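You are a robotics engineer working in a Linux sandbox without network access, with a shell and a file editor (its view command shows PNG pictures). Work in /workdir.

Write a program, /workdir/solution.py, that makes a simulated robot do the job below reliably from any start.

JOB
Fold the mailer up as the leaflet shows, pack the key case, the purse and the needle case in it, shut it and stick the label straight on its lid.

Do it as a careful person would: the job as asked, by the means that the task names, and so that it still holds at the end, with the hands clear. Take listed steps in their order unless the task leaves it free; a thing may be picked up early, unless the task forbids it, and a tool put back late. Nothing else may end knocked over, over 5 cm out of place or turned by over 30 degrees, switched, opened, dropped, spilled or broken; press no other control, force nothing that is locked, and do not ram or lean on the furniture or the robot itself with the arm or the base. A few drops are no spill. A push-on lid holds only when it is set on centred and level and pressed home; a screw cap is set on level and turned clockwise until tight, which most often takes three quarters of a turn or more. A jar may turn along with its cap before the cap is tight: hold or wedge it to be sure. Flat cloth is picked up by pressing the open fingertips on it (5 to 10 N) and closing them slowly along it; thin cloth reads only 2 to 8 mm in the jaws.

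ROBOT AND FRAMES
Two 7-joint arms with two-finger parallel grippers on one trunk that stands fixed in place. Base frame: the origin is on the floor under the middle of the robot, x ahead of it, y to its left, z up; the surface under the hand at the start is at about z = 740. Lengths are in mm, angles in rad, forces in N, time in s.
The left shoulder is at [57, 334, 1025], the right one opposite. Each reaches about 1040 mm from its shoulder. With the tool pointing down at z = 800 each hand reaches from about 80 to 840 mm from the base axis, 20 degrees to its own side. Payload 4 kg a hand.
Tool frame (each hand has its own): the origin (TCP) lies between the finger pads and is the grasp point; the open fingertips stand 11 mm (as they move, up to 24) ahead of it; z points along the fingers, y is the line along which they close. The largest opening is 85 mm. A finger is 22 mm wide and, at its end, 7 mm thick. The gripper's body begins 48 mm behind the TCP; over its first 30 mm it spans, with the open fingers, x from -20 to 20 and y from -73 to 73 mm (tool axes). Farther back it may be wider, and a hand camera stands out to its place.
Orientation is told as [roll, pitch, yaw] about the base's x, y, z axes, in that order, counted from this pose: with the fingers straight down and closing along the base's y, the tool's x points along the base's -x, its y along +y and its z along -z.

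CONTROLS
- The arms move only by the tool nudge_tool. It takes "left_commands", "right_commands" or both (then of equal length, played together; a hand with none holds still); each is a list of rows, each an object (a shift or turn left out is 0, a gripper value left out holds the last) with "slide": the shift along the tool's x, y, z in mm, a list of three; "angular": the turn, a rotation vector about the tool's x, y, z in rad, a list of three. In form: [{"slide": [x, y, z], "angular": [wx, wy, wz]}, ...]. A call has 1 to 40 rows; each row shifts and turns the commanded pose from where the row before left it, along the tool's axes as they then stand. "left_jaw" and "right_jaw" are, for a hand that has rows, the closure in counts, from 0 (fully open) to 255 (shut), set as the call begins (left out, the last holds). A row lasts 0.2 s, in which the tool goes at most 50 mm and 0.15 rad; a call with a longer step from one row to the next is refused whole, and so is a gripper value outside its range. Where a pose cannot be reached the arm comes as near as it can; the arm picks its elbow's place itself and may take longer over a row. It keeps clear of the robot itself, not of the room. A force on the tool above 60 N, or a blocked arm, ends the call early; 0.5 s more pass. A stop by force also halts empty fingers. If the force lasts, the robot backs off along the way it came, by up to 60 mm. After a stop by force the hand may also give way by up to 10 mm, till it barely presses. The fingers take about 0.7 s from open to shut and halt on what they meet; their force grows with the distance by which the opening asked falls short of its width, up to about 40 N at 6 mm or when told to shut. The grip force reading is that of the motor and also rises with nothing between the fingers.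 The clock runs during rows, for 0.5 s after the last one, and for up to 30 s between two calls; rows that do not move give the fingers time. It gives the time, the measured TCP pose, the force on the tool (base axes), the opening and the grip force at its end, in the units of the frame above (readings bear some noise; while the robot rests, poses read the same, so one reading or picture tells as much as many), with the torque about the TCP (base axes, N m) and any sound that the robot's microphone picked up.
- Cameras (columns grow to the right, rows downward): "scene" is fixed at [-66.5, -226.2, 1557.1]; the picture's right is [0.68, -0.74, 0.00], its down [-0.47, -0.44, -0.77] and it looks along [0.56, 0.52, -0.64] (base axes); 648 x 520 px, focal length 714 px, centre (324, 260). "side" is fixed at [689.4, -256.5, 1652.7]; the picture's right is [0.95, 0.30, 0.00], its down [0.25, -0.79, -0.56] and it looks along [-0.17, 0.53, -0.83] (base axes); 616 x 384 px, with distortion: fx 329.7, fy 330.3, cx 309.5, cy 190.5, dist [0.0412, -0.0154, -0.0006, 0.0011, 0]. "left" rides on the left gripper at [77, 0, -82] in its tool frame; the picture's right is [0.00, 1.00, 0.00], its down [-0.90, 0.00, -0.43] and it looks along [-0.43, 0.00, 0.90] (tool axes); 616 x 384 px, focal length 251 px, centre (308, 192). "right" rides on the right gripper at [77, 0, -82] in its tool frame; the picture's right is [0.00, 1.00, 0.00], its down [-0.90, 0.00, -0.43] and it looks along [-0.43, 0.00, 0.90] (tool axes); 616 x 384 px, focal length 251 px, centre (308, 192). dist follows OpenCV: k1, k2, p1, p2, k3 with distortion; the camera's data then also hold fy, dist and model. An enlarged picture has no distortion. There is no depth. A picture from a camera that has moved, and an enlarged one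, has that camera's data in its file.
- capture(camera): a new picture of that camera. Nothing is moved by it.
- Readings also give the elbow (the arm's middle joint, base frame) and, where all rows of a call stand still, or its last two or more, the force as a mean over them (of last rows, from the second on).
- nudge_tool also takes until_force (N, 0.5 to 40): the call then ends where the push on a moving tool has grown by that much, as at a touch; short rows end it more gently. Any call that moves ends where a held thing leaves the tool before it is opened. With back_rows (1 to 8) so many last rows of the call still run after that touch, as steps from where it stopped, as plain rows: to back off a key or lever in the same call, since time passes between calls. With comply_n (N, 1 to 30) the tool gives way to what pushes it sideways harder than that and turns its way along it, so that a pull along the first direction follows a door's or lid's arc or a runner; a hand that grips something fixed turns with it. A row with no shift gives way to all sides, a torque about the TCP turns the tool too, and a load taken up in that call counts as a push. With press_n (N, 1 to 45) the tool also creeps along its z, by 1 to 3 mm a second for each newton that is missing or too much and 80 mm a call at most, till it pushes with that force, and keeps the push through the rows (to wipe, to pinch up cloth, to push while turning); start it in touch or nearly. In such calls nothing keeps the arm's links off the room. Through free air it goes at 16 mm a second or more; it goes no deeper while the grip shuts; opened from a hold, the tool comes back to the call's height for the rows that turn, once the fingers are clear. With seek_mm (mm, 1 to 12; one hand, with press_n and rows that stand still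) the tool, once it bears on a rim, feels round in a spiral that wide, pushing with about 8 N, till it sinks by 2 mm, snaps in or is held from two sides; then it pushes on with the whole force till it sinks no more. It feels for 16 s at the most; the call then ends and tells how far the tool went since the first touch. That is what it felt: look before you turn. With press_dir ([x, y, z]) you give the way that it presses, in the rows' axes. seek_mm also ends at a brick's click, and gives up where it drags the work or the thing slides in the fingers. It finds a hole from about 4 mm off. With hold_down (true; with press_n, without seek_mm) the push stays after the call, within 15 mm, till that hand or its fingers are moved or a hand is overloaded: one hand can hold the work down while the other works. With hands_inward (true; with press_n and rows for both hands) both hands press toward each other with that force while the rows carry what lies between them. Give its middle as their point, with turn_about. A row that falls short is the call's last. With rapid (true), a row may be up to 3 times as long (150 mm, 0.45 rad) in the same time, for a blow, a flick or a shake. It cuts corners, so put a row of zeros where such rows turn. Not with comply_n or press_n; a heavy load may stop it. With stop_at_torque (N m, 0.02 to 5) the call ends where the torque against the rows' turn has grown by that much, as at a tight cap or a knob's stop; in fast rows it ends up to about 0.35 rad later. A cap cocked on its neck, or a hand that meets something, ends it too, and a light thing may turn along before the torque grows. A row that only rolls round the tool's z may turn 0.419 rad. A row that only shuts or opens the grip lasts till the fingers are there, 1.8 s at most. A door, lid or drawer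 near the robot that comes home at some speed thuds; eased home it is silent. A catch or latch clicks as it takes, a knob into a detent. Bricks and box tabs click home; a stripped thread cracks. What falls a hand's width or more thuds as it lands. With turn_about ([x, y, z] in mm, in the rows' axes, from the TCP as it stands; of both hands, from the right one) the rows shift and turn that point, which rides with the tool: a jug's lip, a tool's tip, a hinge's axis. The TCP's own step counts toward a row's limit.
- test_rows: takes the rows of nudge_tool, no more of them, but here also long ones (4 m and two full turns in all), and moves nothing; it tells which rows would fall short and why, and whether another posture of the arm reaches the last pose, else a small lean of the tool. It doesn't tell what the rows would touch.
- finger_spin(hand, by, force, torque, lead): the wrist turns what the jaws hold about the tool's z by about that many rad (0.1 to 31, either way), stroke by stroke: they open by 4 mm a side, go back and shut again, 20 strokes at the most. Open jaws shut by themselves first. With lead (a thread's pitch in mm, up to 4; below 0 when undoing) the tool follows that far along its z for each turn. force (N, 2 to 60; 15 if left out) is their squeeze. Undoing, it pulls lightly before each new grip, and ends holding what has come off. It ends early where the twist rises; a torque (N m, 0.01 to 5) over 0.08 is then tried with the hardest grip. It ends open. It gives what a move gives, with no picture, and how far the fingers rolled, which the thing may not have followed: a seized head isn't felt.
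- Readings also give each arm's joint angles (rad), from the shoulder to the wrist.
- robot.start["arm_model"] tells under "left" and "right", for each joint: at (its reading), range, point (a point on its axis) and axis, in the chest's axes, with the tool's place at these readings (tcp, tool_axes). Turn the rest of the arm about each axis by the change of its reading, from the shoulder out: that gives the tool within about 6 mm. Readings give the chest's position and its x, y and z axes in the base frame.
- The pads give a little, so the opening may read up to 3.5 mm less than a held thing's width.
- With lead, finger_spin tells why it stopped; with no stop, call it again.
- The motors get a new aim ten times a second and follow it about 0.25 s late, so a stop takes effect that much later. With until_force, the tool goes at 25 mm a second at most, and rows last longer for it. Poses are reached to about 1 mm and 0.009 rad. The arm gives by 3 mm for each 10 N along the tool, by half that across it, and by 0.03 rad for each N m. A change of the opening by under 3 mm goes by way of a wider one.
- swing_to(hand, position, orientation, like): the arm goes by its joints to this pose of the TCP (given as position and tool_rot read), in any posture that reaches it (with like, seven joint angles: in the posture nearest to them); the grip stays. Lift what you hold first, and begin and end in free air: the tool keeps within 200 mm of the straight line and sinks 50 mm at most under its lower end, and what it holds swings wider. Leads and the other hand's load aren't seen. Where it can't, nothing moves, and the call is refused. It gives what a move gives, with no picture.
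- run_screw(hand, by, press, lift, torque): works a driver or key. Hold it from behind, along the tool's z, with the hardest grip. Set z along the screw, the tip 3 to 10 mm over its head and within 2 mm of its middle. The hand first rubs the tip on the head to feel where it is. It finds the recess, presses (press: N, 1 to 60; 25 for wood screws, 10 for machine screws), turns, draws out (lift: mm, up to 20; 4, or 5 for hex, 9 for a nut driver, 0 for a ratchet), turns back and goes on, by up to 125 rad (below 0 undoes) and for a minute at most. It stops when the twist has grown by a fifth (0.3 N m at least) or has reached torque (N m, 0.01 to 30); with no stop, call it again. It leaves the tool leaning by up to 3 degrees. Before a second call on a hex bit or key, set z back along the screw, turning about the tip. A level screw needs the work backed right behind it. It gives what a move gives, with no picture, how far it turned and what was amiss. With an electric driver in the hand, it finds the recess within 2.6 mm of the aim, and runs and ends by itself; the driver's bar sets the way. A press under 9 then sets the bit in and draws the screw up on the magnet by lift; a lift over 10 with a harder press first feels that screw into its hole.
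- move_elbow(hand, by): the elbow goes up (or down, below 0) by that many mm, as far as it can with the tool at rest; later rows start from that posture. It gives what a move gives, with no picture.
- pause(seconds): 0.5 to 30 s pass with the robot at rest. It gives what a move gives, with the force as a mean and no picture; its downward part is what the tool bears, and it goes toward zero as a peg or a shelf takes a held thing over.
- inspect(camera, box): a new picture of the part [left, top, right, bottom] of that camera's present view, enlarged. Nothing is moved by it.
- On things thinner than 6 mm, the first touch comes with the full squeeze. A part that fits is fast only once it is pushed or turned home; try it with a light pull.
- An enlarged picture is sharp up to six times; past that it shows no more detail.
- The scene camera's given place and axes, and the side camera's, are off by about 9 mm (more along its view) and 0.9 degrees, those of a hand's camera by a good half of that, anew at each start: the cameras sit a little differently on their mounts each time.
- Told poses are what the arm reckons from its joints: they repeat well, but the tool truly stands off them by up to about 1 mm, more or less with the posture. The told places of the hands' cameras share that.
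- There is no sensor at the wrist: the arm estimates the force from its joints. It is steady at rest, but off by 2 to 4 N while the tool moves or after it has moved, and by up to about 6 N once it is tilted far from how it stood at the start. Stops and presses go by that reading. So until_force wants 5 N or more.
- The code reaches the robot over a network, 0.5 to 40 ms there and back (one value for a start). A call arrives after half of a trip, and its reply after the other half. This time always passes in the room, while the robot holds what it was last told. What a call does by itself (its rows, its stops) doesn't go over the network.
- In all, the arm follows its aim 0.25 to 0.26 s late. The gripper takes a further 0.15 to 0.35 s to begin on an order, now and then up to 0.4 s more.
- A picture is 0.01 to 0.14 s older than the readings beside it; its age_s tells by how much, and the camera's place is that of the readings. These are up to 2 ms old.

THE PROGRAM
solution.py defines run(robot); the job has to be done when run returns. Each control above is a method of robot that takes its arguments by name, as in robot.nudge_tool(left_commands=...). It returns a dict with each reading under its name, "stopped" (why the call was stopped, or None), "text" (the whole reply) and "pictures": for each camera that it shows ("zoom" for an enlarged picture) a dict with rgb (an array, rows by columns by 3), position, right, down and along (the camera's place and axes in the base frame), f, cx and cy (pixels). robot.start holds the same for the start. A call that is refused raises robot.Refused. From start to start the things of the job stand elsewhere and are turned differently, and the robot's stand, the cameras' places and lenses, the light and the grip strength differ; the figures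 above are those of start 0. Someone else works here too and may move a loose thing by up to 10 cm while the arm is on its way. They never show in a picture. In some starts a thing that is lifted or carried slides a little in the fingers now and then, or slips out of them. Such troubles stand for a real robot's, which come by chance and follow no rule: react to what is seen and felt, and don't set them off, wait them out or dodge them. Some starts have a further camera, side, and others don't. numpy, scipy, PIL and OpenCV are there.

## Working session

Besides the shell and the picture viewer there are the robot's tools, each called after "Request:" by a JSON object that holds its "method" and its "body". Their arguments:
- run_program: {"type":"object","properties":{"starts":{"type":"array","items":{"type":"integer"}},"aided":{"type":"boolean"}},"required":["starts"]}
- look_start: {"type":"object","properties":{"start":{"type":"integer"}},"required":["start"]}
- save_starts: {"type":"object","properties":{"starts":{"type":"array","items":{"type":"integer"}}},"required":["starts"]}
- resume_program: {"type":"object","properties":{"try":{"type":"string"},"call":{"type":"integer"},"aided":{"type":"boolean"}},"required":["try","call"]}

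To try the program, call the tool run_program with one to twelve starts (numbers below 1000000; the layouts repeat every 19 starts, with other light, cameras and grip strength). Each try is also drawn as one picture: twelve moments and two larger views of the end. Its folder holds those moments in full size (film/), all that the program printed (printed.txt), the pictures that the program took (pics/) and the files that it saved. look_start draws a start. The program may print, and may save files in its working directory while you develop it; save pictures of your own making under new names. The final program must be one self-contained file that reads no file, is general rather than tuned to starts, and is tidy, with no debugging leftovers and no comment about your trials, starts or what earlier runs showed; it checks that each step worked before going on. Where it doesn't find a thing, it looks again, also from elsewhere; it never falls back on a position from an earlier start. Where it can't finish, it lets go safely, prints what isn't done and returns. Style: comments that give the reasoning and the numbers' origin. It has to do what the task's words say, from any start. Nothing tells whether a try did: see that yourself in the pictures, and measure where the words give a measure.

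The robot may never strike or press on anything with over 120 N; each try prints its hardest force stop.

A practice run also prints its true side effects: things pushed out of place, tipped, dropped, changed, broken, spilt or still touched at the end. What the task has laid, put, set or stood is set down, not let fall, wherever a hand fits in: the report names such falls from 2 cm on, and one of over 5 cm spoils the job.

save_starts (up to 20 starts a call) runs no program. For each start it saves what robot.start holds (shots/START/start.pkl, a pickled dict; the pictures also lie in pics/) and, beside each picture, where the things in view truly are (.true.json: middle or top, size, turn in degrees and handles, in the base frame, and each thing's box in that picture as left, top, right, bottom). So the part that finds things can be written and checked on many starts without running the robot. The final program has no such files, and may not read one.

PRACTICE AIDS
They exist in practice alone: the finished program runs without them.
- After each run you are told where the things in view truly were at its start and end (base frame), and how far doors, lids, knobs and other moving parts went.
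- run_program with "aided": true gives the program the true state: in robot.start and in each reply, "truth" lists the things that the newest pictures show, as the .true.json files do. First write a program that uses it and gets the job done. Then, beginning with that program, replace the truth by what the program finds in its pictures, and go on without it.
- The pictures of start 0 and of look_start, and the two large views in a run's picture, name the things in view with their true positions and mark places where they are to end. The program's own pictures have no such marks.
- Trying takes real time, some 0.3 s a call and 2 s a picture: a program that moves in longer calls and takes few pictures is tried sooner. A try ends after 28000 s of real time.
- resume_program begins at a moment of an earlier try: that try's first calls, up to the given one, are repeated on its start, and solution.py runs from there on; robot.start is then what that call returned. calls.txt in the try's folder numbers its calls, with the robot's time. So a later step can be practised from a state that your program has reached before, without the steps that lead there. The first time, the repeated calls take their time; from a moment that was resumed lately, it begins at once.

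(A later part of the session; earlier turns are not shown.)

```bash
cd /workdir; sed -n 1,340p src/f_job.py
```

```text
# ---------------------------------------------------------------------------- the job

HOLD_IN = {'left': (-42, -5, 3, -15, 0, 180), 'right': (42, -5, 3, 15, 0, 0)}
CAMERA_FRONT = {'left': 258.0, 'right': 270.0}
FLAP_VIEW = (-170, -20, 160, -30, 0, 180)
SURVEY = [{'left': (400, 600, 1110, 0, 0, 180), 'right': (400, 30, 1110, 0, 0, 180)},
          {'left': (560, 520, 1110, -25, 0, 0), 'right': (560, -20, 1110, -25, 0, 0)}]
SURVEY_MORE = [{'left': (540, 560, 1090, 0, 0, 90), 'right': (480, -60, 1090, 0, 0, 90)},
               {'left': (450, 660, 1090, 0, 0, 0), 'right': (480, -100, 1090, 0, 0, -80)}]


class Job:
    def __init__(self, robot):
        self.arms = Arms(robot)
        self.cameras = {hand: Camera() for hand in HANDS}
        self.mailer = self.label = self.room = self.packing = self.shutting = None
        self.items = {}
        self.holder = None      # the hand that pins the mailer down, its opening and its force
        self.carried = None     # the item in the left hand

    # ------------------------------------------------------------ moving and looking

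    def go(self, hand, path, opening=None, **options):
        self.both({hand: path}, jaws=None if opening is None else {hand: opening}, **options)

    def both(self, paths, **options):
        arms, hand = self.arms, self.holder and self.holder[0]
        was = hand and arms.pose(hand)
        stopped = arms.move({hand: [self.mailer.out(p) for p in path] for hand, path in paths.items()}, **options)
        ahead = arms.ahead
        if stopped and f'({hand} hand)' in stopped:
            # An overload ends the holding hand's push: it takes hold again and the other one goes on.
            self.pin(*self.holder)
            stopped = arms.move(ahead, **options)
        elif stopped and 'short by' in stopped:
            for free in set(HANDS) - {hand}:
                arms.lift_elbow(free)
            stopped = arms.move(ahead, **options)
        if stopped:
            raise Failed('a move was stopped: ' + stopped[:90])
        if hand:      # if the holding hand gives way, the mailer goes with it
            self.mailer.centre[:2] += (arms.pose(hand) - was)[:2]

    def where(self, hand):
        return self.mailer.into(self.arms.pose(hand))

    def view(self, hand):
        self.arms.lift_elbow(hand)
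        self.arms.wait(0.5)      # a picture is older than the camera's told place, so the arm has to rest
        picture = self.arms.note(self.arms.robot.capture(camera=hand))['pictures'][hand]
        return View(picture, self.cameras[hand], self.arms.width(hand))

    def look(self, hand, place=2.0, **creases):
        fit_mailer(self.mailer, [self.view(hand)], {'place': place, **creases}, reaches=(14, 10) * (place > 5) + (8, 5, 3, 2))

    def measure(self, hand, name, low, high, place=0.5, **creases):
        return fit_crease(self.mailer, [self.view(hand)], name, low, high, {'place': place, **creases})

    def pin(self, hand, opening, newtons):
        self.arms.aim[hand] = self.arms.pose(hand)
        self.arms.press(hand, newtons, hold_down=True, jaws={hand: opening})
        self.holder = hand, opening, newtons

    def hold(self, hand, pose, opening=0, newtons=32, over=130):
        self.go(hand, [raised(vec(*pose), over), raised(vec(*pose), 5)], opening)
        self.pin(hand, opening, newtons)

    def let_go(self, way_out=None):
        """The holding hand leans away from the other one, so it leaves along its own axis."""
        hand, self.holder = self.holder[0], None
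        self.arms.aim[hand] = self.arms.pose(hand)
        clear = raised(self.where(hand), 25)
        way_out = way_out or [clear, raised(backed(clear, 50), max(0, 135 - backed(clear, 50)[2]))]
        self.go(hand, way_out[:1], speed=60, wait=1)
        self.go(hand, way_out[1:])

    def park(self, hand, spin=None):
        """Takes a hand out to its own side, where it is free to turn."""
        here = self.mailer.into(self.arms.aim[hand])
        place = vec(SIDE[hand] * 240, -10, 170, SIDE[hand] * 10, 0, here[5])
        self.go(hand, [raised(here, max(0, 130 - here[2])), place], speed=240)
        self.arms.unflip(hand)
        self.go(hand, [np.r_[place[:5], here[5] if spin is None else spin]], speed=240)
        self.arms.lift_elbow(hand)

    # ------------------------------------------------------------ finding things and making room

    def survey(self):
        """Finds everything from above, and from the blank's outline how the cameras sit on the hands."""
        views = []
        for attempt in attempts('not everything was found on the table'):
            if attempt != 1:
                views = []
            for poses in SURVEY_MORE if attempt == 1 else SURVEY:
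                self.arms.go({hand: [vec(*pose)] for hand, pose in poses.items()}, speed=240, jaws=dict(left=0, right=0))
                views += [self.view(hand) for hand in HANDS]
            self.mailer = find_blank(views)
            if self.mailer is None:
                continue
            fit_mailer(self.mailer, views, {'place': 20}, list(self.cameras.values()))
            self.items = {name: find_item(name, views) for name in ITEMS}
            self.label = find_label(views)
            if self.label and all(self.items.values()):
                break
        self.room = Room(*obstacles(views, self.mailer, self.items, self.label), self.label)

    def make_room(self):
        """Drags the blank to where both arms reach all of it, and first moves items that lie in the way."""
        m = self.mailer
        goal, self.packing, self.shutting = self.room.places(self.items)
        for attempt in attempts('the blank could not be brought to a clear place', 12):
            self.find_blank_again()
            off = np.linalg.norm(m.centre - goal.centre), abs(wrap(m.yaw - goal.yaw))
            arrived = off[0] < 5 + attempt / 2 and off[1] < 2.5 + attempt / 6
            path = [] if arrived else self.room.drag_path(m, goal, self.items)
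            swept = self.room.swept([(place, FLAT) for place in [m] * (not arrived) + path]
                                    + [(goal, LOW), (self.packing, LEFT_WALL)])
            in_the_way = [name for name, item in self.items.items() if gap(swept, item, filling(item_outline(name))) < 10]
            if in_the_way:
                self.move_item(in_the_way[0], swept)
            elif arrived:
                return
            else:
                self.drag(path)

    def find_blank_again(self):
        m = self.mailer
        for lean, back in ((-25, 0), (0, 60)):
            self.arms.go({'left': [vec(min(m.centre[0] + 90 + back, 620), m.centre[1], TABLE + 270, lean, 0, 0)],
                          'right': [vec(450, -60, TABLE + 270, 0, 0, 0)]}, speed=240, jaws={'left': 0})
            found = find_blank([self.view('left')])
            if found:
                m.centre, m.yaw = found.centre, found.yaw
                return
        raise Failed('the blank was lost from sight')

    def drag(self, path):
        """Steers the blank with a fingertip in each of two inside corners, as far as one pair of them serves."""
        m, arms = self.mailer, self.arms
        costs = np.array([self.room.cage_costs(place) for place in [m] + path])
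        costs = np.maximum(costs[:-1], costs[1:])
        served = np.cumprod(costs <= costs.min(1, keepdims=True) + 1, axis=0).sum(0)
        cage, path = CAGES[served.argmax()], path[:served.max()]
        spin = -90 * round((m.yaw + path[-1].yaw) / 180)      # the cameras point about forward

        # Play and the arms' give swallow the last 3 mm, measured at the fingers.
        before, last = ([m] + path)[-2:]
        more = 3 / max(3, np.linalg.norm(last.centre - before.centre) + 3 * abs(last.yaw - before.yaw))
        beyond = Place(*(last.centre + more * (last.centre - before.centre))[:2], last.yaw + more * (last.yaw - before.yaw))

        def on(places, play, z):
            return {hand: [place.out(in_corner(cage[hand], spin, play, z)) for place in places] for hand in HANDS}
        arms.go(on([m], 10, 100), speed=240, jaws=dict(left=0, right=0))
        arms.go(on([m], 10, 12))
        # The tips rest on the table with about 3 N; held clear of it they would ride up on the 3 mm board.
        arms.go(on([m], 10, -1.5), speed=30, loaded=True)
        arms.go(on([m] + path + [beyond], 1.2, -1.5), speed=70, loaded=True)
        arms.go(on(path[-1:], 8, 2), speed=40, loaded=True)
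        arms.go(on(path[-1:], 8, 100))
        m.centre, m.yaw = path[-1].centre.copy(), path[-1].yaw

    # ------------------------------------------------------------ items

    def search(self, name):
        """Looks for an item from high above, from one place after another."""
        x, y = self.items[name].centre[:2]
        for x, y in ((np.clip(x, 450, 640), np.clip(y, 300, 640)), (480, 620), (640, 560), (520, 330)):
            here = self.arms.aim['left']
            self.arms.go({'left': [raised(here, max(0, TABLE + 130 - here[2])), vec(x, y, TABLE + 300, -25, 0, 0)]},
                         jaws={'left': 85})
            found = find_item(name, [self.view('left')], GRID[GRID[:, 0, 1] > 0])
            if found:
                self.items[name] = found
                return
        raise Failed(f'the {name} was not found')

    def pick(self, name, leans):
        """Takes an item with the hand at the first of the leans that is in reach; gives that lean, or None."""
        arms, width = self.arms, ITEMS[name][1]
        for _ in attempts(f'the {name} could not be picked up', 7):
            was = self.items[name]
            rise = 60 if np.hypot(*(arms.aim['left'][:2] - was.centre[:2])) < 120 else 110
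            lean, grip = next(((lean, grip) for lean in leans for grip in grips(was, lean)
                               if arms.reaches('left', [raised(grip, rise), grip])), (None, None))
            if lean is None:
                return None
            # The last look is from just above it, in case it has been moved meanwhile.
            arms.go({'left': [raised(grip, rise), raised(grip, 60)]}, jaws={'left': 85})
            item = find_item(name, [self.view('left')], grid_round(was.centre, 130, 1.5))
            if item is None:
                self.search(name)
                continue
            self.items[name] = item
            if np.hypot(*(item.centre - was.centre)[:2]) > 15 or abs(wrap(item.yaw - was.yaw, 180)) > 15:
                continue
            grip = astride(item.centre, grip[5] + wrap(item.yaw - grip[5], 180), lean)
            arms.go({'left': [raised(grip, 25)]}, jaws={'left': width + 20}, wait=1)
            if not arms.move({'left': [grip]}, speed=25, until_force=10):
                arms.go({'left': [grip]}, jaws={'left': width - 8}, wait=4)
                self.carried = name
                arms.go({'left': [raised(grip, 30)]}, speed=80)
                if self.still_holding():
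                    return lean
            arms.go({'left': [raised(arms.aim['left'], 40)]}, speed=80, jaws={'left': width + 20})

    def still_holding(self):
        # The pads give by up to 3.5 mm; with nothing between them the jaws go on to 8 mm under the width.
        if self.carried and abs(self.arms.width('left') - ITEMS[self.carried][1]) > 5:
            self.carried = None
        return self.carried is not None

    def set_down(self, pose):
        """Lowers the item until it bears on something, at most to `pose`, and opens."""
        arms, width = self.arms, ITEMS[self.carried][1]
        arms.move({'left': [pose]}, speed=20, until_force=6)
        arms.go({'left': [arms.pose('left')]}, jaws={'left': width + 14}, wait=3)
        self.carried = None

    def move_item(self, name, swept):
        """Lays an item down clear of the sweeps, turned as it will lie in the box."""
        arms, spot = self.arms, self.room.spot_for(name, self.items, swept)
        for _ in attempts(f'the {name} could not be moved out of the way'):
            lean = self.pick(name, (25, 0, -25))
            if lean is None:
                raise Failed(f'the {name} is out of reach')
            here, there = arms.aim['left'], astride(spot.centre, 90, lean)
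            # It turns upright: a leaning hand would circle round the forearm's line and flip the wrist.
            arms.go({'left': [raised(astride(pose, pose[5], 0), 50) for pose in (here, there)] + [raised(there, 40)]}, speed=150)
            if self.still_holding():
                break
            self.search(name)
        arms.go({'left': [raised(there, 10)]}, speed=80)
        self.set_down(raised(there, -4))
        arms.go({'left': [raised(there, 60), raised(astride(there, 90, 0), 130)]})
        arms.unflip('left')
        self.items[name] = spot

    def pack(self, name, level):
        """Lays an item in the middle of the box, on what is there; the open hand fits nowhere else."""
        m, arms = self.mailer, self.arms
        hold = leaning(0, 25)      # away from the upright lid
        for _ in attempts(f'the {name} could not be packed', 4):
            if self.pick(name, (25,)) is None:
                self.move_item(name, self.room.swept([(m, LEFT_WALL)]))
                continue
            self.go('left', [raised(self.where('left'), 20), np.r_[-230, -20, 60, hold], np.r_[-170, -10, 120, hold]])
            if self.still_holding():
                break
            self.search(name)
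        self.go('left', [np.r_[0, -6, 120, hold], np.r_[0, 2, 72, hold], np.r_[0, 6, level + 10, hold]], speed=150)
        self.set_down(m.out(np.r_[0, 6, level - 3, hold]))
        self.go('left', [np.r_[0, 2, 72, hold], np.r_[0, -6, 120, hold]], speed=150)
        self.go('left', [np.r_[0, -10, 130, hold]], 85, wait=2)
        self.look('left', back=2)
        self.go('left', [np.r_[-190, -10, 140, hold]])

    def pack_all(self):
        self.park('left')
        self.go('left', [np.r_[-60, -20, 190, leaning(0, 20)]], 85)
        self.look('left', back=3, lid=2)
        self.go('left', [np.r_[-190, -10, 140, leaning(0, 25)]])
        level = 5.0
        for name, (_, _, height) in ITEMS.items():
            self.pack(name, level)
            level += height

    # ------------------------------------------------------------ folding

    def prise(self, hand, name, edge, inward, radius, hold, height=38):
        """Lifts a flat panel by friction: the fingers' side presses on its cut edge and rises round its crease."""
        m, arms = self.mailer, self.arms
        edge, inward = vec(*edge, 0), vec(*inward, 0)

        def at(z, bite):
            back = radius - np.sqrt(radius ** 2 - z ** 2)
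            return touching(edge + (back + bite) * inward + vec(0, 0, z - 1), inward, hold, True)
        for attempt in attempts(f'the {name} panel would not lift', 4):
            self.go(hand, [raised(at(0, -7), 15), raised(at(0, -7), 4), at(0, -7)], speed=60, wait=2, loaded=True)
            idle = arms.force(hand)
            bite = 7.0 + attempt      # the arm gives about 1 mm to the newton sideways
            self.go(hand, [at(0, bite)], speed=30, wait=2, loaded=True)
            for rise in (np.arange(1, 13), np.arange(14, height + 1, 2)):
                push = (idle - arms.force(hand)) @ m.way(inward)
                bite += np.clip((13 - push) * 0.6, -1, 4)
                self.go(hand, [at(z, bite) for z in rise], speed=30, loaded=True)
            self.go(hand, [at(height, -5), raised(at(0, -12), height + 15)], speed=60)
            if self.measure(hand, name, 0, 40, place=1.5) > 6:
                return

    def front_wall(self):
        hold, u = (0, 0, 90), -25

        def push(a):
            if a > 90:
                return touching(*on_panel({'front': a}, 'front', u, -61.4 - 57), hold)
            edge, _ = on_panel({'front': a}, 'front', u, -130.3)
            return touching(vec(u, edge[1] + 3, max(2, edge[2] - 20 + a / 12)), (0, 1, 0), hold)
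        self.go('left', [(u - 60, -120, 200, *hold)], 0)
        self.hold('right', (0, 28, 7, 40, 0, 90))
        self.go('left', [(u, -130, 130, *hold)])
        self.look('left', place=4)
        self.prise('left', 'front', (u, -130.5), (0, 1), 69, hold)
        for attempt in attempts('the front wall would not stay up'):
            # A crease held for 8 s springs back to 0.65 of its fold beyond 12 degrees: 146 leaves 87.
            start, top = min(self.mailer.angles['front'], 60), 146 + 4 * attempt
            self.go('left', [push(start) - vec(0, 14, 0, 0, 0, 0)])
            self.go('left', [push(a) for a in np.r_[np.arange(start, top - 3, 6), top]], speed=50, loaded=True)
            self.arms.wait(8)
            self.go('left', [push(a) for a in (120, 100, 85, 70, 60)], speed=100)
            self.go('left', [raised(self.where('left'), 100)])
            self.mailer.angles.update({'left front ear': -13, 'right front ear': -13})
            if self.measure('left', 'front', 20, 110, **{'left front ear': 6, 'right front ear': 6}) > 78:
                break
            self.go('left', [(u, -150, 100, *hold)])
        self.let_go()

    def raise_lid(self):
        """Pulls the back wall up by the flap: a push on the lid would bend the lid's crease instead."""
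        m, arms = self.mailer, self.arms

        def hooked(fold, lead):
            v = 249.6 + 62 * cosd(fold) + 1.5 * sind(fold) - lead - 42.5
            return vec(0, v, max(6, 62 * sind(fold) - 14) - 11, 0, 0, 180)

        def pull(a):
            return vec(0, 61.4 + 189 * cosd(a), 38 + 189 * sind(a), 0, -max(0, a - 90) / 2, 180)
        self.go('right', [(130, 60, 135, 25, -28, 90)])
        self.go('left', [(-40, -60, 130, 0, 0, 90), (-30, 200, 110, 0, 0, 90), (0, 290, 100, 0, -5, 90)], 0)
        self.hold('right', (0, 155, 7, 25, -28, 90), over=30)
        self.look('left', place=4)
        self.go('left', [(0, 325, 30, 0, -5, 90)])
        self.prise('left', 'flap', (0, 311.5), (0, -1), 62, (0, -5, 90))
        self.go('left', [(0, 290, 70, 0, 0, 90), (0, 275, 70, 0, 0, 180)], 85)
        arms.lift_elbow('left')
        fold = m.angles['flap']
        self.go('left', [raised(hooked(fold, -8), 30), hooked(fold, -8), hooked(fold, 4)], speed=50, loaded=True)
        self.go('left', [hooked(f, 4) for f in np.arange(fold, 66, 5)], speed=25, loaded=True)
        self.go('left', [(0, 250, 38, 0, 0, 180)], 0, speed=45, wait=4, loaded=True)
```

```bash
cd /workdir; sed -n 341,680p src/f_job.py
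```

```text
        if arms.width('left') < 1.2:
            raise Failed('the flap was not caught')
        self.let_go()
        self.park('right', 270)
        self.hold('right', (50, -20, 7, 45, -12, 270))
        self.go('left', [pull(a) for a in (*range(0, 101, 10), 108, 116)], speed=80, loaded=True)
        arms.wait(6)
        self.go('left', [pull(a) for a in (108, 100, 90, 80, 72)], speed=120, loaded=True)
        self.go('left', [pull(72)], 85, wait=3)
        self.go('left', [raised(pull(72), 40), (30, 255, 245, 0, -12, 90)])
        self.let_go()
        m.angles.update(lid=2, flap=10)
        if self.measure('left', 'back', 0, 90, place=2, lid=3, flap=5) < 40:
            raise Failed('the back wall did not come up')

    def back_wall(self):
        self.raise_lid()
        u = 30

        def push(a):
            return touching(*on_panel({'back': a}, 'back', u, 61.4 + 55), (0, np.interp(a, (80, 135), (28, 6)), 90))
        self.park('right', 180)
        self.hold('right', (205, 10, -8, 25, 0, 180), 85)
        for attempt in attempts('the back wall would not stay up'):
            self.go('left', [(u, 275, 230, 0, -8, 90), (u, 275, 160, 0, -3, 90), (u, 275, 40, 0, 0, 90),
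                             (u, 230, 35, 0, 12, 90), (u, 200, 35, 0, 20, 90)], 0)
            self.go('left', [(u, 170, 40, 0, 26, 90), (u, 140, 45, 0, 30, 90), push(75)], speed=80)
            self.go('left', [push(a) for a in (85, 95, 105, 115, 125, 133, 140, 147, 153 + 3 * attempt)], speed=50, loaded=True)
            self.arms.wait(8)
            self.go('left', [push(a) for a in (130, 115, 100, 85, 75)] + [(u, 160, 60, 0, 5, 90)], speed=100)
            self.go('left', [(u, 180, 230, 0, 0, 90)])
            if self.measure('left', 'back', 40, 110, place=2, lid=3, flap=5) > 75:
                break
        self.let_go()
        self.go('left', [(-220, 180, 240, 0, 0, 90)])

    def ear(self, side, end):
        m, s, e, name = self.mailer, SIDE[side], END[end], f'{side} {end} ear'

        def push(fold):
            part = np.clip((fold - 30) / 70, 0, 1) if end == 'back' else 0
            hold = (s * (48 - 15 * part), -10 - 10 * part if end == 'back' else 0, CAMERA_FRONT[side])
            return above(touching(*on_panel({end: m.angles[end], name: fold}, name, s * (95 + 44), e * (61.4 + 17)), hold), 9)
        for attempt in attempts(f'the {name} would not stay in'):
            start, top = min(m.angles[name], 50), 150 + 3 * attempt
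            first = push(start) + vec(0, e * 20, 0, 0, 0, 0)
            away = first + vec(s * 45, 0, 45, 0, 0, 0)
            self.go(side, [raised(away, 100), away, first], 0)
            self.go(side, [push(fold) for fold in np.r_[np.arange(start, top, 12), top]], speed=60, loaded=True)
            self.arms.wait(7)
            self.go(side, [push(fold) for fold in (125, 105, 85, 65)] + [push(65) + vec(s * 70, 0, 50, 0, 0, 0)], speed=100)
            # The camera sees the ear face on: enough to tell in from out, but not the degrees.
            if self.measure(side, name, -14, 120, place=1, **{end: 4}) > 45:
                break
        m.angles[name] = 87.0

    def ears(self):
        for side in HANDS:
            if self.holder:
                self.let_go()
            self.park(side, CAMERA_FRONT[side])
            self.park(OTHER[side], HOLD_IN[OTHER[side]][5])
            self.hold(OTHER[side], HOLD_IN[OTHER[side]])
            for end in ('back', 'front'):
                self.ear(side, end)
        for end in END:
            self.true_wall(end)

    def true_wall(self, end):
        """Sets a wall upright, within the 8 degrees that its crease holds by friction; else its ears bar the side walls."""
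        e = END[end]

        def push(a):
            return touching(*on_panel({end: a}, end, 76, e * (61.4 + 48)), (52, 22 if e > 0 else -6, CAMERA_FRONT['right']))
        away = push(62) + vec(70, 0, 30, 0, 0, 0)
        self.go('right', [away, push(62)])
        self.go('right', [push(80), push(89)], speed=40, loaded=True, wait=1)
        self.go('right', [push(62), away], speed=150)
        self.mailer.angles[end] = 87.0

    def side_wall(self, side):
        m, s = self.mailer, SIDE[side]
        outer, top, inner = (f'{side} {name}' for name in ('outer', 'top', 'inner'))
        self.park(side, 90)
        self.go(side, [(s * 230, 0, 100, 0, 0, 90)], 0)
        self.look(side, place=3)
        for _ in attempts(f'the {side} wall would not come up'):
            self.go(side, [(s * 255, 0, 60, 0, 0, 90)], 0)
            self.prise(side, inner, (s * 242, 0), (-s, 0), 72, (0, 0, 90), 50)
            enter = hook_path(s, [(150, 1.8), (134, 2.2)])
            self.go(side, [raised(enter[0], 30), enter[0]], 70, speed=100)
            self.go(side, [enter[1]] + hook_path(s, [(130, 10), (128, 20), (126, 35)]), speed=50, loaded=True)
            self.go(side, hook_path(s, [(112, 45), (100, 58), (100, 70), (100, 80), (100, 89)]), speed=60, loaded=True, wait=10)
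            self.go(side, hook_path(s, [(100, 75), (100, 60), (105, 40), (165, 33), (200, 20)]), speed=120)
            m.angles[inner] = 25.0
            if self.measure(side, outer, 0, 80, **{inner: 10}) > 20:
                break
        self.roll(side)
        self.lock(side)
        m.angles.update({outer: 90.0, top: 93.0, inner: 87.0, f'{side} front ear': 90.0, f'{side} back ear': 90.0})

    def roll(self, side):
        """Raises the strip again and curls the inner wall over the ears, between the fingers."""
        s = SIDE[side]

        def under(radius, angle, lean=50):
            return finger_at(round_side_crease(s, radius, angle), 55, leaning(s * lean, 0), (-s, 0, 0))
        self.go(side, [under(155, min(self.mailer.angles[f'{side} outer'] - 6, 27), 45), under(110, 33)], 55)
        self.go(side, [under(105, a) for a in (45, 60, 75, 88)], speed=70, loaded=True)
        self.go(side, [roll_pose(s, curl, 55) for curl in (*range(45, 116, 10), 123, 130)], speed=40, spin_rate=25, loaded=True)
        for curl, opening in ((141, 42), (153, 30), (168, 18), (180, 12)):
            self.go(side, [roll_pose(s, curl, opening)], opening, speed=12, spin_rate=10, loaded=True, wait=1)

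    def lock(self, side):
        """The palm presses the fold down while the fingers, lightly shut on the wall, steer its tabs into their slots."""
        arms, seat = self.arms, np.r_[SIDE[side] * 94, 5, 20, leaning(0, 30)]
        arms.heard.clear()
        for _ in attempts(f'the {side} wall did not lock', 4):
            self.go(side, [seat], 12, speed=30, spin_rate=15, loaded=True)
            arms.press(side, 6)
            self.go(side, [self.where(side)], 6.5, wait=4, loaded=True)      # about 12 N on the 9.8 mm wall
            arms.press(side, 45, wait=8)
            arms.press(side, 45, wait=4, jaws={side: 19})
            if any('click' in sound for sound in arms.heard):
                break
            self.go(side, [raised(self.where(side), 30)], 14, speed=40)
        self.go(side, [raised(self.where(side), 14)], 24, speed=40)
        self.go(side, [raised(seat, 100)], speed=120)

    def slide(self):
        """The right hand takes the half-made box by its locked wall to where the left one has room to lean back."""
        m, grip = self.mailer, np.r_[95, 5, 45, leaning(0, 30)]
        self.go('right', [raised(grip, 75), grip], 24, speed=120)
        self.go('right', [grip], 6.5, wait=3)
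        m.centre, m.yaw = self.packing.centre.copy(), self.packing.yaw
        self.go('right', [grip], speed=80)
        self.go('right', [grip], 24, wait=3)
        self.go('right', [raised(grip, 75)], speed=120)

    def side_walls(self):
        self.side_wall('right')
        self.let_go()
        self.park('left', 90)
        self.slide()
        self.park('right', HOLD_IN['right'][5])
        self.go('left', [(-200, 0, 170, -10, 0, 90)], 0)
        self.look('left', place=6)
        self.hold('right', HOLD_IN['right'])
        self.side_wall('left')
        self.let_go()
        self.park('right')

    # ------------------------------------------------------------ shutting

    def wings(self):
        """Both hands turn the wings in and lower the lid by them till the side walls keep them there."""
        m, arms = self.mailer, self.arms
        back = m.angles['back']
        tilt = back + m.angles['lid'] - 90
        grip = {hand: wing_pose(hand, back, tilt, 0) for hand in HANDS}
        for hand in HANDS:
            self.park(hand, grip[hand][5])
        self.both({hand: [p + vec(SIDE[hand] * 60, 0, 10, 0, 0, 0), p] for hand, p in grip.items()},
                  jaws=dict(left=60, right=60))
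        self.both({hand: [p] for hand, p in grip.items()}, jaws=dict(left=0, right=0), wait=4)
        if min(map(arms.width, HANDS)) < 1.2:
            raise Failed('a wing was not caught')
        self.both({hand: [wing_pose(hand, back, tilt, fold) for fold in range(12, 97, 12)] for hand in HANDS}, loaded=True)
        slide = m.local(self.shutting.centre)
        self.both({hand: [wing_pose(hand, back, part * 50, 96) + np.r_[part * slide, 0, 0, 0]
                          for part in np.linspace(0.1, 1, 10)] for hand in HANDS}, loaded=True, speed=60, spin_rate=20)
        m.centre += m.way(slide)
        arms.wait(6)
        at = {hand: m.into(arms.aim[hand]) for hand in HANDS}
        self.both({hand: [p] for hand, p in at.items()}, jaws=dict(left=24, right=24), wait=3)
        self.both({hand: [backed(p, 21)] for hand, p in at.items()}, speed=100)
        self.both({hand: [backed(p, 21) + vec(SIDE[hand] * out, 0, up, 0, 0, 0) for out, up in ((110, 0), (170, 110))]
                   for hand, p in at.items()}, speed=150)
        self.park('left', FLAP_VIEW[5])
        self.park('right', 180)
        m.angles.update({'lid': 36.0, 'flap': 9.5, 'left wing': 87.0, 'right wing': 87.0})
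        self.go('left', [FLAP_VIEW], 85)
        self.measure('left', 'lid', 10, 60, place=8, back=2)

    def crease_flap(self):
        """A push on the straight flap would only shut the lid, so a finger laid over the wall stops the right wing."""
        m = self.mailer
        stop = vec(75, -46, 77, 52, 0, 180)      # the wing meets it with the lid tilted by 39 degrees
        way_in = [stop + vec(u, v, z, 0, 0, 0) for u, v, z in ((60, -50, 70), (0, -35, 35), (0, -10, 8), (0, 0, 2))]

        def push(fold, tilt=39):
            return touching(*on_panel(lid_angles(m.angles['back'], tilt, flap=fold), 'flap', -20, 249.6 + 42), (0, 0, 90))
        for _ in attempts('the flap would not fold'):
            self.go('right', way_in[:2], 0)
            self.go('right', way_in[2:], speed=60)
            self.pin('right', 0, 16)
            start = min(m.angles['flap'], 30)
            self.go('left', [(-160, -10, 270, 0, 0, 90), raised(push(start, 25), 45), raised(push(start, 25), 5)], 0)
            self.go('left', [push(start, 33)] + [push(fold) for fold in np.linspace(start, 118, 12)], speed=50, loaded=True)
            self.arms.wait(8)
            self.go('left', [push(fold) for fold in (100, 85, 70, 55)] + [push(45, 28)], speed=70)
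            self.go('left', [raised(push(45, 28), 45), (-160, -10, 240, 0, 0, 90), FLAP_VIEW], 85)
            self.let_go(way_in[-2::-1])
            m.angles['flap'] = 65.0
            if self.measure('left', 'flap', -20, 90, place=2, lid=5) > 48:
                break
        self.park('right', 0)

    def shut(self):
        m, arms = self.mailer, self.arms
        self.crease_flap()
        self.hold('right', (99.5, 0, 65, 25, 0, 0), 70, newtons=20, over=40)
        self.look('left', back=1, lid=3)
        back = m.angles['back']
        legs = [(22, 60), (32, 60), (42, 62), (47, 70), (49, 80), (49, 90), (49, 100), (49, 108), (49, 115),
                (55, 115), (60, 114), (65, 112), (70, 108)]
        self.go('left', [(-160, -20, 240, -10, 0, 180), (-15, -20, 240, 0, 0, 180), raised(tuck_pose(back, *legs[0]), 40)], SPAN)
        self.go('left', [tuck_pose(back, *leg) for leg in legs], speed=35, loaded=True)
        self.go('left', [lid_pose(back, *leg) for leg in ((75, 70, 6), (82, 78, 3), (88, 80, 0))], speed=25, loaded=True)
        arms.press('left', 10, wait=20)
        self.go('left', [raised(self.where('left'), 40), (-160, 0, 170, -10, 0, 180)])
        self.let_go()
        self.park('right')
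        self.go('left', [(-30, -50, 200, 0, -15, 90)], 85)
        m.angles.update(front=88.0, back=90.0, flap=88.0)
        if self.measure('left', 'lid', 30, 100, place=3) < 85:
            raise Failed('the lid did not stay shut')

    # ------------------------------------------------------------ the label

    def find_label_again(self):
        """The left hand looks down on the feeder from beside it, where it can stay while the right one peels."""
        for attempt in attempts('the label was not found', 4):
            was = self.label
            self.arms.go({'left': [vec(min(was.centre[0], 700) - 20, was.centre[1] + 110, TABLE + 210 + 40 * attempt, -12, 12, 90)]},
                         jaws={'left': 85})
            view = self.view('left')
            self.label = find_label([view], grid_round(was.centre, 220, 2.0)) or was
            if fit_label(self.label, [view]) > 0.6 and np.hypot(*(self.label.centre - was.centre)[:2]) < 30:
                return

    def peel(self):
        """Takes the label off its feeder; gives the angle between the hand and the label's side."""
        arms = self.arms
        for _ in attempts('the label would not come off'):
            self.find_label_again()
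            askew = self.room.label_heading(self.label, self.mailer)
            at = lambda roll, v=0, z=0: self.label.out(label_pose(roll, askew) + vec(0, v, z, 0, 0, 0))
            ready = raised(backed(at(PITCH), 70), 60)
            arms.go({'right': [np.r_[arms.aim['right'][:5], ready[5]]]})
            arms.go({'right': [raised(ready, 50), ready]}, jaws={'right': 28})
            was = self.label.centre.copy()
            if fit_label(self.label, [self.view('left')], loose=3) < 0.5 or np.hypot(*(self.label.centre - was)[:2]) > 8:
                continue
            arms.go({'right': [backed(at(PITCH), 35)]})
            arms.go({'right': [at(PITCH)]}, speed=40, wait=2)
            arms.go({'right': [at(PITCH)]}, jaws={'right': 0}, wait=5, loaded=True)
            # Bent up by 60 degrees, a corner peels at 5 N, well under the 15 N that shift the feeder.
            arms.go({'right': [at(roll) for roll in np.linspace(PITCH, 60, 5)]}, speed=20, spin_rate=25, loaded=True)
            arms.go({'right': [at(60, -5, 9)]}, speed=8, loaded=True)
            arms.go({'right': [at(55, -30, 70)]}, speed=60)
            if fit_label(Place(*self.label.centre[:2], self.label.yaw, self.label.centre[2]), [self.view('left')], loose=1) < 0.5:
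                return askew

    def stick(self, askew):
        m, arms = self.mailer, self.arms
        # The leaflet has the label a little right of the middle, clear of the print on the lid.
        spot = Place(*m.point((20, 0, 0))[:2], m.yaw, TABLE + 72)

        def lay(roll, slope, up=0):
            return spot.out(label_pose(roll, askew) + vec(0, 61 * (1 - cosd(slope)), 61 * sind(slope) + up, 0, 0, 0))

        def tap(u, v, up):
            return spot.out((u, v, up, 0, 0, 90))
        self.go('left', [(-120, 60, 230, 0, 0, 90)], 85)
        arms.go({'right': [lay(15, 28, 70), lay(0, 28, 15)]}, speed=150)
        self.view('left')
        arms.go({'right': [lay(*leg) for leg in ((0, 28), (0, 22), (8, 16), (16, 10), (24, 5), (30, 0))]},
                speed=15, spin_rate=15, loaded=True, wait=1)
        arms.go({'left': [tap(0, 28, 90), tap(0, 28, 4)]}, jaws={'left': 0})
        arms.press('left', 8, hold_down=True)
        arms.go({'right': [lay(36, 0, 2)]}, jaws={'right': 6}, wait=3, loaded=True)
        arms.go({'right': [backed(lay(36, 0, 2), 25)]}, speed=25)
        arms.go({'right': [backed(lay(36, 0, 2), 120) + vec(0, -150, 60, 0, 0, 0)]})
        arms.go({'left': [tap(0, 28, 20)]})
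        for u, v in ((0, 0), (-31, 31), (31, 31), (31, 0), (-31, 0), (0, -31), (-31, -31), (31, -31)):
            arms.go({'left': [tap(u, v, 12), tap(u, v, 1)]}, speed=100)
            arms.press('left', 10, wait=5)
            arms.go({'left': [tap(u, v, 12)]}, speed=100)
        self.go('left', [(-10, -50, 200, 0, -15, 90)], 85)
        view = self.view('left')
        fit_mailer(m, [view], {'place': 2})
        spot.centre[2] = TABLE + 71
        if fit_label(spot, [view], slack=1) < 0.6 or abs(wrap(spot.yaw - m.yaw)) > 5:
            raise Failed('the label does not lie straight on the lid')

    def label_lid(self):
        self.stick(self.peel())

    # ------------------------------------------------------------ the whole

    def steps(self):
        return [('find the things', self.survey), ('make room', self.make_room),
                ('fold the front wall', self.front_wall), ('fold the back wall', self.back_wall),
                ('fold the ears', self.ears), ('fold and lock the side walls', self.side_walls),
                ('pack the three things', self.pack_all), ('turn the wings in', self.wings),
                ('shut the lid', self.shut), ('stick the label on', self.label_lid)]

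    def withdraw(self):
        """Sets down what is carried, opens both hands and lifts them clear."""
        arms = self.arms
        if self.carried:
            self.set_down(np.r_[arms.aim['left'][:2], TABLE, arms.aim['left'][3:]])
        for hand in HANDS:
            here = arms.aim[hand] = arms.pose(hand)
            arms.move({hand: [here]}, jaws={hand: max(arms.width(hand), 24)}, wait=3)
            arms.move({hand: [backed(here, 40), raised(backed(here, 40), max(0, TABLE + 200 - here[2]))]}, speed=80)


def run(robot):
    job = Job(robot)
    steps = job.steps()
    for number, (_, step) in enumerate(steps):
        try:
            step()
        except (Failed, robot.Refused) as reason:
            print(f'Stopped: {reason}. Not done: ' + '; '.join(name for name, _ in steps[number:]) + '.')
            job.withdraw()
            return
    print('The mailer is folded, packed, shut and labelled.')
```

```bash
cd /workdir; cat src/e_plan.py; cat dev/tail.py; cat dev/build.sh
```

```text
# ---------------------------------------------------------------------------- planning

def filling(*outlines):
    """Points 8 mm apart that fill the outlines."""
    cells = stamp(outlines, 0, 480, 8)
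    v, u = (np.array(np.nonzero(cells)) - len(cells) // 2) * 8.0
    return np.c_[u, v, 0 * u]


# What the hands sweep round the mailer while they fold it, worked out from the poses below and the
# gripper's shape: LOW is under 30 mm (the items' height), MID under 85 (the feeder's), HIGH under 130.
FLAT = filling(*BLANK, rectangle(-215, 215, -90, 90))      # with the fingers that steer it
LOW = filling(*BLANK, rectangle(-255, 255, -120, 118), rectangle(0, 328, -24, 24), rectangle(-22, 22, 0, 352))
MID = filling(rectangle(-320, 298, -200, 120), [(130, 120), (275, 120), (235, 192), (130, 192)],
              rectangle(0, 382, -24, 24), rectangle(-70, 82, 0, 358))
HIGH = filling(rectangle(-360, 402, -60, 100), rectangle(0, 322, -210, 212), rectangle(-22, 22, 0, 422))
# The same for the left wall, and for the folded box with a finger on its right wall.
LEFT_WALL = filling(rectangle(-328, 0, -24, 24), rectangle(-255, 0, -70, 70), rectangle(-170, 105, -130, 110))
BOX = filling(rectangle(-105, 115, -68, 68))


CAGE_TIPS = np.array([[in_corner(cage[hand], 0, 2, 0)[:3] for hand in HANDS] for cage in CAGES])
# The left hand's poses that come nearest to its reach: at the front wall, the flap and the back wall.
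FAR_AND_NEAR = [(-25, -143, 0, 0, 0, 90), (0, 337, 53, 0, -5, 90), (30, 176, 40, 0, 26, 90)]


def distances(cells):
    """For each cell of the map, the mm to the nearest of the given ones; below 0 inside them."""
    cells = np.uint8(cells)
    return CELL * (cv2.distanceTransform(1 - cells, cv2.DIST_L2, 5) - cv2.distanceTransform(cells, cv2.DIST_L2, 5))


def gap(field, place, points):
    """The least value of a map under points given in a place's frame."""
    cells = np.int32((place.point(points)[:, :2] - GRID[0, 0]) / CELL + 0.5)
    return field[np.clip(cells[:, 1], 0, len(field) - 1), np.clip(cells[:, 0], 0, field.shape[1] - 1)].min()


def crowding(field, place, points, margin=15):
    """A cost that is 0 with the margin kept, and 1 with 8 mm of it lost."""
    return excess(margin, gap(field, place, points), 8)


def item_fields(items):
    return {name: distances(covered(item, [item_outline(name)])) for name, item in items.items()}


class Room:
    """Chooses places and paths on the table that keep clear of what has to stay where it is."""

    def __init__(self, blocked, edge, label):
        self.edge, self.blocked = edge, blocked
        self.feeder = distances(covered(label, [FEEDER, LABEL]))
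        self.others = distances(blocked)
        self.solid = np.minimum(self.feeder, self.others)

    def places(self, items):
        """Where to fold the mailer, where to pack it and where to shut it.

        The ranges are those in which the arms reach every pose. The heights of the other things
        are not known, so the higher a hand passes over one, the less that counts.
        """
        fields = item_fields(items).values()
        nearest = np.clip(self.edge + 55, 435, 470)      # the bottom has to lie on the table

        def cost(place):
            x, y, _ = place.centre
            return (((x - 455) / 18) ** 2 + ((y - 275) / 45) ** 2 + ((place.yaw + 92) / 8) ** 2
                    + strain('left', *map(place.out, FAR_AND_NEAR))
                    + 2 * crowding(self.solid, place, LOW) + crowding(self.feeder, place, MID, 8)
                    + 0.1 * crowding(self.others, place, MID, 8) + 0.04 * crowding(self.others, place, HIGH, 8)
                    + 0.7 * sum(gap(field, place, LOW) < 20 for field in fields))
        folding = min((Place(x, y, yaw) for x in np.arange(nearest, max(466, nearest + 1), 6)
                       for y in range(225, 351, 6) for yaw in range(-106, -89, 4)), key=cost)
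        wing = wing_pose('right', 84, -6, 96)
        packing = min((Place(x, y, yaw) for x in range(480, 521, 5) for y in range(200, 291, 5) for yaw in (-102, -98, -94, -90)),
                      key=lambda place: (np.sum((place.centre[:2] - (510, 235)) ** 2) / 30 ** 2 + ((place.yaw + 93) / 8) ** 2
                                         + strain('right', place.out(wing)) + crowding(self.solid, place, LEFT_WALL)
                                         + crowding(self.others, place, HIGH[HIGH[:, 0] < 0])))
        # To lower the lid the hands lean toward the robot, which the elbows allow only 600 mm out.
        shutting = min((Place(600, y, packing.yaw) for y in range(200, 321, 5)),
                       key=lambda place: ((place.centre[1] - 235) / 40) ** 2 + crowding(self.solid, place, BOX, 25))
        return folding, packing, shutting

    def cage_costs(self, place):
        """For each cage, how badly it suits there: the fingers have to be on the table and within reach,
        and the hands more beside than behind each other, or the arms would meet."""
        tips = place.point(CAGE_TIPS)
        between = tips[:, 0] - tips[:, 1]
        stretches = np.linalg.norm(tips + vec(0, 0, WRIST + 50) - [SHOULDER[hand] for hand in HANDS], axis=-1)
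        return ((stretch_cost(stretches) + excess(self.edge + 15, tips[..., 0], 8)).sum(1)
                + excess(0.6, between[:, 1] / np.linalg.norm(between, axis=1), 0.05))

    def drag_path(self, start, goal, items):
        """Places for the blank from start to goal: the cheapest chain of steps to either side of the straight way."""
        fields = item_fields(items).values()
        angle = wrap(goal.yaw - start.yaw)
        count = 2 + int(max(abs(angle) / 5, np.linalg.norm(goal.centre - start.centre) / 20))
        asides = np.array([(x, y) for x in range(-96, 97, 16) for y in range(-96, 97, 16)])
        swerve = np.sum((asides[:, None] - asides) ** 2, -1) / 30 ** 2

        def cost(place):
            return (crowding(self.solid, place, FLAT[::3], 20) + excess(max(self.edge + 55, 340), place.centre[0], 8)
                    + 0.2 * sum(gap(field, place, FLAT[::3]) < 20 for field in fields))
        middle = len(asides) // 2
        totals, paths = np.where(asides.any(1), np.inf, 0), [[]] * len(asides)
        before = self.cage_costs(start)[None]
        for part in np.arange(1, count + 1) / count:
            centre = start.centre + part * (goal.centre - start.centre)
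            places = [Place(*centre[:2] + aside, start.yaw + part * angle) for aside in asides]
            cages = np.array([self.cage_costs(place) for place in places])      # one has to serve for a whole step
            onward = totals + swerve + np.maximum(cages[:, None], before).min(-1)
            paths = [paths[k] + [place] for k, place in zip(onward.argmin(1), places)]
            totals, before = onward.min(1) + [cost(place) for place in places], cages
        return paths[middle]

    def swept(self, sweeps):
        """The map of distances from sweeps, (place, points) each."""
        swept = np.zeros(self.blocked.shape, bool)
        for place, points in sweeps:
            cells = np.int32((place.point(points)[:, :2] - GRID[0, 0]) / CELL + 0.5)
            swept[tuple(np.clip(cells[:, ::-1], 0, np.array(swept.shape) - 1).T)] = True
        return distances(swept)

    def spot_for(self, name, items, swept):
        """A near place for an item that is clear of the sweeps and from which it is easy to take."""
        body = filling(item_outline(name))
        others = np.min([field for other, field in item_fields(items).items() if other != name], 0)
        # Beside it the open fingers need 25 mm, and the hand above them 70 from anything tall.
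        return min((Place(x, y, 90) for x in np.arange(max(self.edge + 60, 380), 720, 15) for y in range(500, 780, 15)),
                   key=lambda spot: (np.sum((spot.centre - items[name].centre) ** 2) / 150 ** 2
                                     + crowding(swept, spot, body, 35) + crowding(others, spot, body, 40)
                                     + crowding(self.solid, spot, body, 70)
                                     + strain('left', *(raised(astride(spot.centre, 90, lean), 60) for lean in (0, 25)))))

    def label_heading(self, label, mailer):
        """The angle to the label's side from which the right hand has the most room to take it."""
        box = distances(covered(mailer, [rectangle(-100, 100, -65, 65)]))
        fingers, arm = filling(rectangle(-25, 25, -150, 0)), filling(rectangle(-45, 45, -280, -150))

        def cost(askew):
            hand = Place(*label.point((-32, -33, 0))[:2], label.yaw + askew)
            # It comes most easily 15 degrees from the right, and at the lid its wrist must stay within reach.
            wrist = np.hypot(*(Place(*mailer.point((-12, -33, 0))[:2], mailer.yaw + askew).point((0, -290, 0))[:2]
                                 - SHOULDER['right'][:2]))
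            return (((hand.yaw + 75) / 40) ** 2 + ((askew + mailer.yaw + 75) / 25) ** 2 + max(0, wrist - 675)
                    + crowding(np.minimum(box, self.others), hand, fingers) + 0.1 * crowding(self.others, hand, arm))
        return min(range(-20, 41, 5), key=cost)


# =========================================================================== development harness
import pickle, time, traceback, base64
np.set_printoptions(precision=1, suppress=True, linewidth=200)
TRUE = {n: 'mailer ' + {'front': 'front wall', 'back': 'back wall', 'flap': 'tuck flap'}.get(n, n.replace('outer', 'outer wall').replace('inner', 'inner wall').replace('top', 'wall top').replace('wing', 'lid wing')) for n in PANELS if n != 'bottom'}
LIM = np.array([3.05, 2.2, 3.05, 2.53, 3.05, 2.03, 3.05])
LOG = open('log.txt', 'w', buffering=1)
def log(*a): print(*a, file=LOG)
short = lambda n: ''.join(w[0] for w in n.split()) if ' ' in n else n


class Spy:
    def __init__(s, robot, n=0):
        s._r, s.start, s.Refused, s.n, s.T, s.new, s.t, s.trace = robot, robot.start, robot.Refused, n, {}, {}, 0, []
        s.take(robot.start)

    def take(s, r):
        t = r.get('truth') or []
        s.new = {x['name']: x for x in (t['things'] if isinstance(t, dict) else t)}
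        s.T.update(s.new)

    def __getattr__(s, name):
        def call(**k):
            s.n += 1
            try: r = getattr(s._r, name)(**k)
            except s.Refused as e:
                log('  #%d REFUSED %s' % (s.n, str(e)[:300])); raise
            if name in ('capture', 'inspect'): s.take(r)
            s.t = r.get('t', s.t)
            if name == 'test_rows' and 'short' in r['text']: log('  #%d test of %d rows: %s' % (s.n, len(k['left_commands']), r['text'][:160]))
            if name == 'swing_to': log('  #%d swing %s %.0f s from %s to %s' % (s.n, k['hand'], r['t'] - s.trace[-1][2]['t'], np.round(s.trace[-1][2][k['hand'] + '_joint angles'], 1).tolist(), np.round(r[k['hand'] + '_joint angles'], 1).tolist()))
            if name != 'capture' and 'left_position' in r:
                s.trace.append((s.n, name, {a: b for a, b in r.items() if a not in ('pictures', 'truth')}, {a: b for a, b in k.items() if 'commands' not in a}))
                for h in HANDS:
                    q = np.array(r[h + '_joint angles'])
                    if (h + '_commands' in k) and ((LIM - np.abs(q)).min() < 0.02 or q[3] < 0.05): log('  #%d limit %s %s' % (s.n, h, np.round(q, 2).tolist()))
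                if r['stopped'] and 'as much as was asked' not in r['stopped']: log('  #%d STOP %s' % (s.n, r['stopped'][:110]))
                for l in r['text'].split('\n'):
                    if 'short by' in l or re.search('click|thud|crack|sound', l): log('  #%d %s' % (s.n, l[:200]))
            return r
        return call


def true_mailer(T):
    P, Q = [], []
    for n, (par, pt, way, _) in PANELS.items():
        if par == 'bottom' and TRUE[n] in T: P.append(pt); Q.append(T[TRUE[n]]['pivot'][:2])
    if 'mailer' in T: P.append((0, 0)); Q.append(T['mailer']['centre'][:2])
    if len(P) < 2: return None
    P, Q = np.array(P, float), np.array(Q); p, q = P - P.mean(0), Q - Q.mean(0)
    a = np.degrees(np.arctan2((p[:, 0] * q[:, 1] - p[:, 1] * q[:, 0]).sum(), (p * q).sum()))
    if 'mailer' in T and len(P) < 4: a = T['mailer']['yaw']
    m = Mailer(*(Q.mean(0) - turn_z(a)[:2, :2] @ P.mean(0)), a)
    m.angles = {n: T[k]['now'] for n, k in TRUE.items() if k in T}
    return m


class Dev(Job):
    FALLBACK = False

    def __init__(s, robot):
        super().__init__(robot); s.spy = robot; s.records = []; s.tag = ''

    def view(s, hand):
        v = s.last = super().view(hand); m = s.mailer
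        s.records.append(dict(n=s.spy.n, hand=hand, tag=s.tag, w=s.arms.width(hand), mount=v.camera.mount.copy(), table=v.camera.table, truth=s.spy.new,
                              belief=m and (*m.centre[:2], m.yaw, dict(m.angles)), poses={h: s.arms.pose(h) for h in HANDS}, widths={h: s.arms.width(h) for h in HANDS}))
        return v

    def report(s, what, names=(), fallback=True):
        m, t = s.mailer, true_mailer(s.spy.new)
        s.records[-1].update(what=what, after=(*m.centre[:2], m.yaw, dict(m.angles)))
        if t is None:
            return log('#%d t%.0f %s %s' % (s.spy.n, s.spy.t, s.tag, what[0]), m.centre[:2], '%.1f' % m.yaw, *['%s=%.0f' % (short(n), m.angles[n]) for n in names])
        d = t.local(m.centre)[:2]; dy = wrap(m.yaw - t.yaw)
        off = {n: m.angles[n] - a for n, a in t.angles.items()}
        bad = np.hypot(*d) > 5 or abs(dy) > 2 or any(abs(off.get(n, 0)) > 8 for n in names)
        log('#%d t%.0f %s %s at %s %.0f err %s %.1f' % (s.spy.n, s.spy.t, s.tag, what[0], t.centre[:2].round().astype(int), t.yaw, d, dy),
            *['%s=%.0f(%.0f)' % (short(n), m.angles[n], t.angles.get(n, np.nan)) for n in names], '|',
            *['%s %.0f(%.0f)' % (short(n), m.angles[n], t.angles[n]) for n, o in off.items() if abs(o) > 6 and n not in names],
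            *(['tilt', s.spy.new['mailer']['tilt']] if s.spy.new.get('mailer', {}).get('tilt') else []), 'q%.2f' % (agreement(m, s.last) / max(1, card_edges(m, s.last, 2)[4].all(1).sum())), '<<< BAD' if bad else '')
        if bad and s.FALLBACK and fallback:
            m.centre, m.yaw = t.centre, t.yaw; m.angles.update(t.angles)

    def look(s, *a, **k):
        super().look(*a, **k); s.report(('look', a, k), [n for n in k if n in PANELS])

    def measure(s, hand, name, *a, **k):
        super().measure(hand, name, *a, **k); s.report(('measure', (hand, name, *a), k), [name] + [n for n in k if n in PANELS]); return s.mailer.angles[name]

    def find_blank_again(s):
        super().find_blank_again(); s.report(('blank',))

    def things(s, what, names):
        for n in names:
            p, t = s.label if n == 'label' else s.items[n], s.spy.new.get(n)
            if t: log('#%d t%.0f %s %s true %s %s tilt %s err %s %.0f' % (s.spy.n, s.spy.t, what, n, t['centre'], t['yaw'], t['tilt'], p.centre[:2] - t['centre'][:2], wrap(p.yaw - t['yaw'], 180)))

    def survey(s):
        super().survey(); s.spy.new = s.spy.T; s.report(('survey',)); s.things('survey', [*ITEMS, 'label'])
        log('edge', s.room.edge, 'mounts', *[c.mount for c in s.cameras.values()])

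    def drag(s, path):
        log('drag to', path[-1].centre[:2], '%.0f' % path[-1].yaw, 'B', s.packing.centre[:2], s.packing.yaw, 'C', s.shutting.centre[:2]); super().drag(path)

    def pick(s, name, leans):
        r = super().pick(name, leans); s.things('picked lean %s spin %.0f w%.1f' % (r, s.arms.aim['left'][5], s.arms.width('left')), [name]); return r

    def find_label_again(s):
        super().find_label_again(); s.things('again', ['label'])

    def pack(s, name, *a):
        super().pack(name, *a); t = s.spy.new.get(name)
        if t: log('packed', name, s.mailer.local(vec(*t['centre'])), 'yaw', wrap(t['yaw'] - s.mailer.yaw, 180), 'tilt', t['tilt'])

    def stick(s, *a):
        s.things('peeled', ['label']); log('askew', a)
        try: super().stick(*a)
        finally:
            t, m = s.spy.new.get('label'), true_mailer(s.spy.new)
            if t and m: log('label on lid', m.local(vec(*t['centre'])), 'yaw %.1f' % wrap(t['yaw'] - m.yaw), 'tilt', t['tilt'], t['foot_top_z'])

    def state(s):
        d = {k: v for k, v in vars(s).items() if k not in ('arms', 'spy', 'records', 'last')}
        flat = lambda o: ('@', type(o).__name__, {k: flat(v) for k, v in vars(o).items()}) if type(o).__name__ in ('Camera', 'Mailer', 'Place', 'Room') else {k: flat(v) for k, v in o.items()} if isinstance(o, dict) else o
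        return dict(job=flat(d), aim=s.arms.aim, n=s.spy.n)

    def restore(s, state):
        def build(o):
            if isinstance(o, tuple) and len(o) == 3 and isinstance(o[0], str) and o[0] == '@':
                x = object.__new__(globals()[o[1]]); vars(x).update({k: build(v) for k, v in o[2].items()}); return x
            return {k: build(v) for k, v in o.items()} if isinstance(o, dict) else o
        vars(s).update(build(state['job'])); s.arms.aim = state['aim']; s.spy.n = state['n']


def _tagged(name):
    def f(s, *a, **k):
        was, s.tag = s.tag, name + ''.join('_' + x for x in a if isinstance(x, str)).replace(' ', '_')
        try: return getattr(Job, name)(s, *a, **k)
        finally: s.tag = was
    return f
for _n in ('ear', 'side_wall', 'raise_lid', 'peel'): setattr(Dev, _n, _tagged(_n))


def dev_run(robot, until=None, state=None, first=None, extra=None, cls=None):
    import zlib
    spy = Spy(robot); job = (cls or Dev)(spy); t0 = time.time()
    steps = job.steps(); names = [f.__name__ for _, f in steps]
    if state: job.restore(pickle.loads(zlib.decompress(base64.b64decode(state))))
    try:
        for (_, step), name in list(zip(steps, names))[names.index(first) if first else 0:]:
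            if name == until: break
            job.tag = name
            open('state_%s.txt' % name, 'wb').write(base64.b64encode(zlib.compress(pickle.dumps(job.state()))))
            log('== %s #%d t%.0f real %.0f' % (name, spy.n, spy.t, time.time() - t0))
            step()
        if extra: extra(job)
        print('OK t%.0f real %.0f' % (spy.t, time.time() - t0)); log('OK t%.0f real %.0f' % (spy.t, time.time() - t0))
    except (Failed, robot.Refused) as e:
        print('FAILED in', job.tag, e); log('FAILED #%d t%.0f' % (spy.n, spy.t), job.tag, e, [l.split(', in ')[1].split()[0] + ':' + re.search(r'line (\d+)', l)[1] for l in traceback.format_tb(e.__traceback__) if ', in ' in l][1:])
        for c in ('scene', *HANDS): spy.capture(camera=c)
        log({short(n): spy.T[k]['now'] for n, k in TRUE.items() if k in spy.T})
        job.withdraw()
    except Exception:
        log(traceback.format_exc()); print(traceback.format_exc()[-400:])
    finally:
        pickle.dump(job.records, open('records.pkl', 'wb')); pickle.dump(spy.trace, open('trace.pkl', 'wb'))
#!/bin/bash
# build.sh final | build.sh 'dev_run arguments' [state file]   (extra code on tmp/extra.py if EXTRA=1)
cd /workdir
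if [ "$1" = final ]; then cat src/*.py > solution.py; else
cat src/*.py dev/tail.py > solution.py
[ -n "$EXTRA" ] && cat tmp/extra.py >> solution.py
if [ -n "$2" ]; then echo "STATE='$(cat $2)'" >> solution.py; else echo "STATE=None" >> solution.py; fi
printf "\ndef run(robot):\n    dev_run(robot, state=STATE, $1)\n" >> solution.py; fi
python -m py_compile solution.py && wc -l solution.py
```

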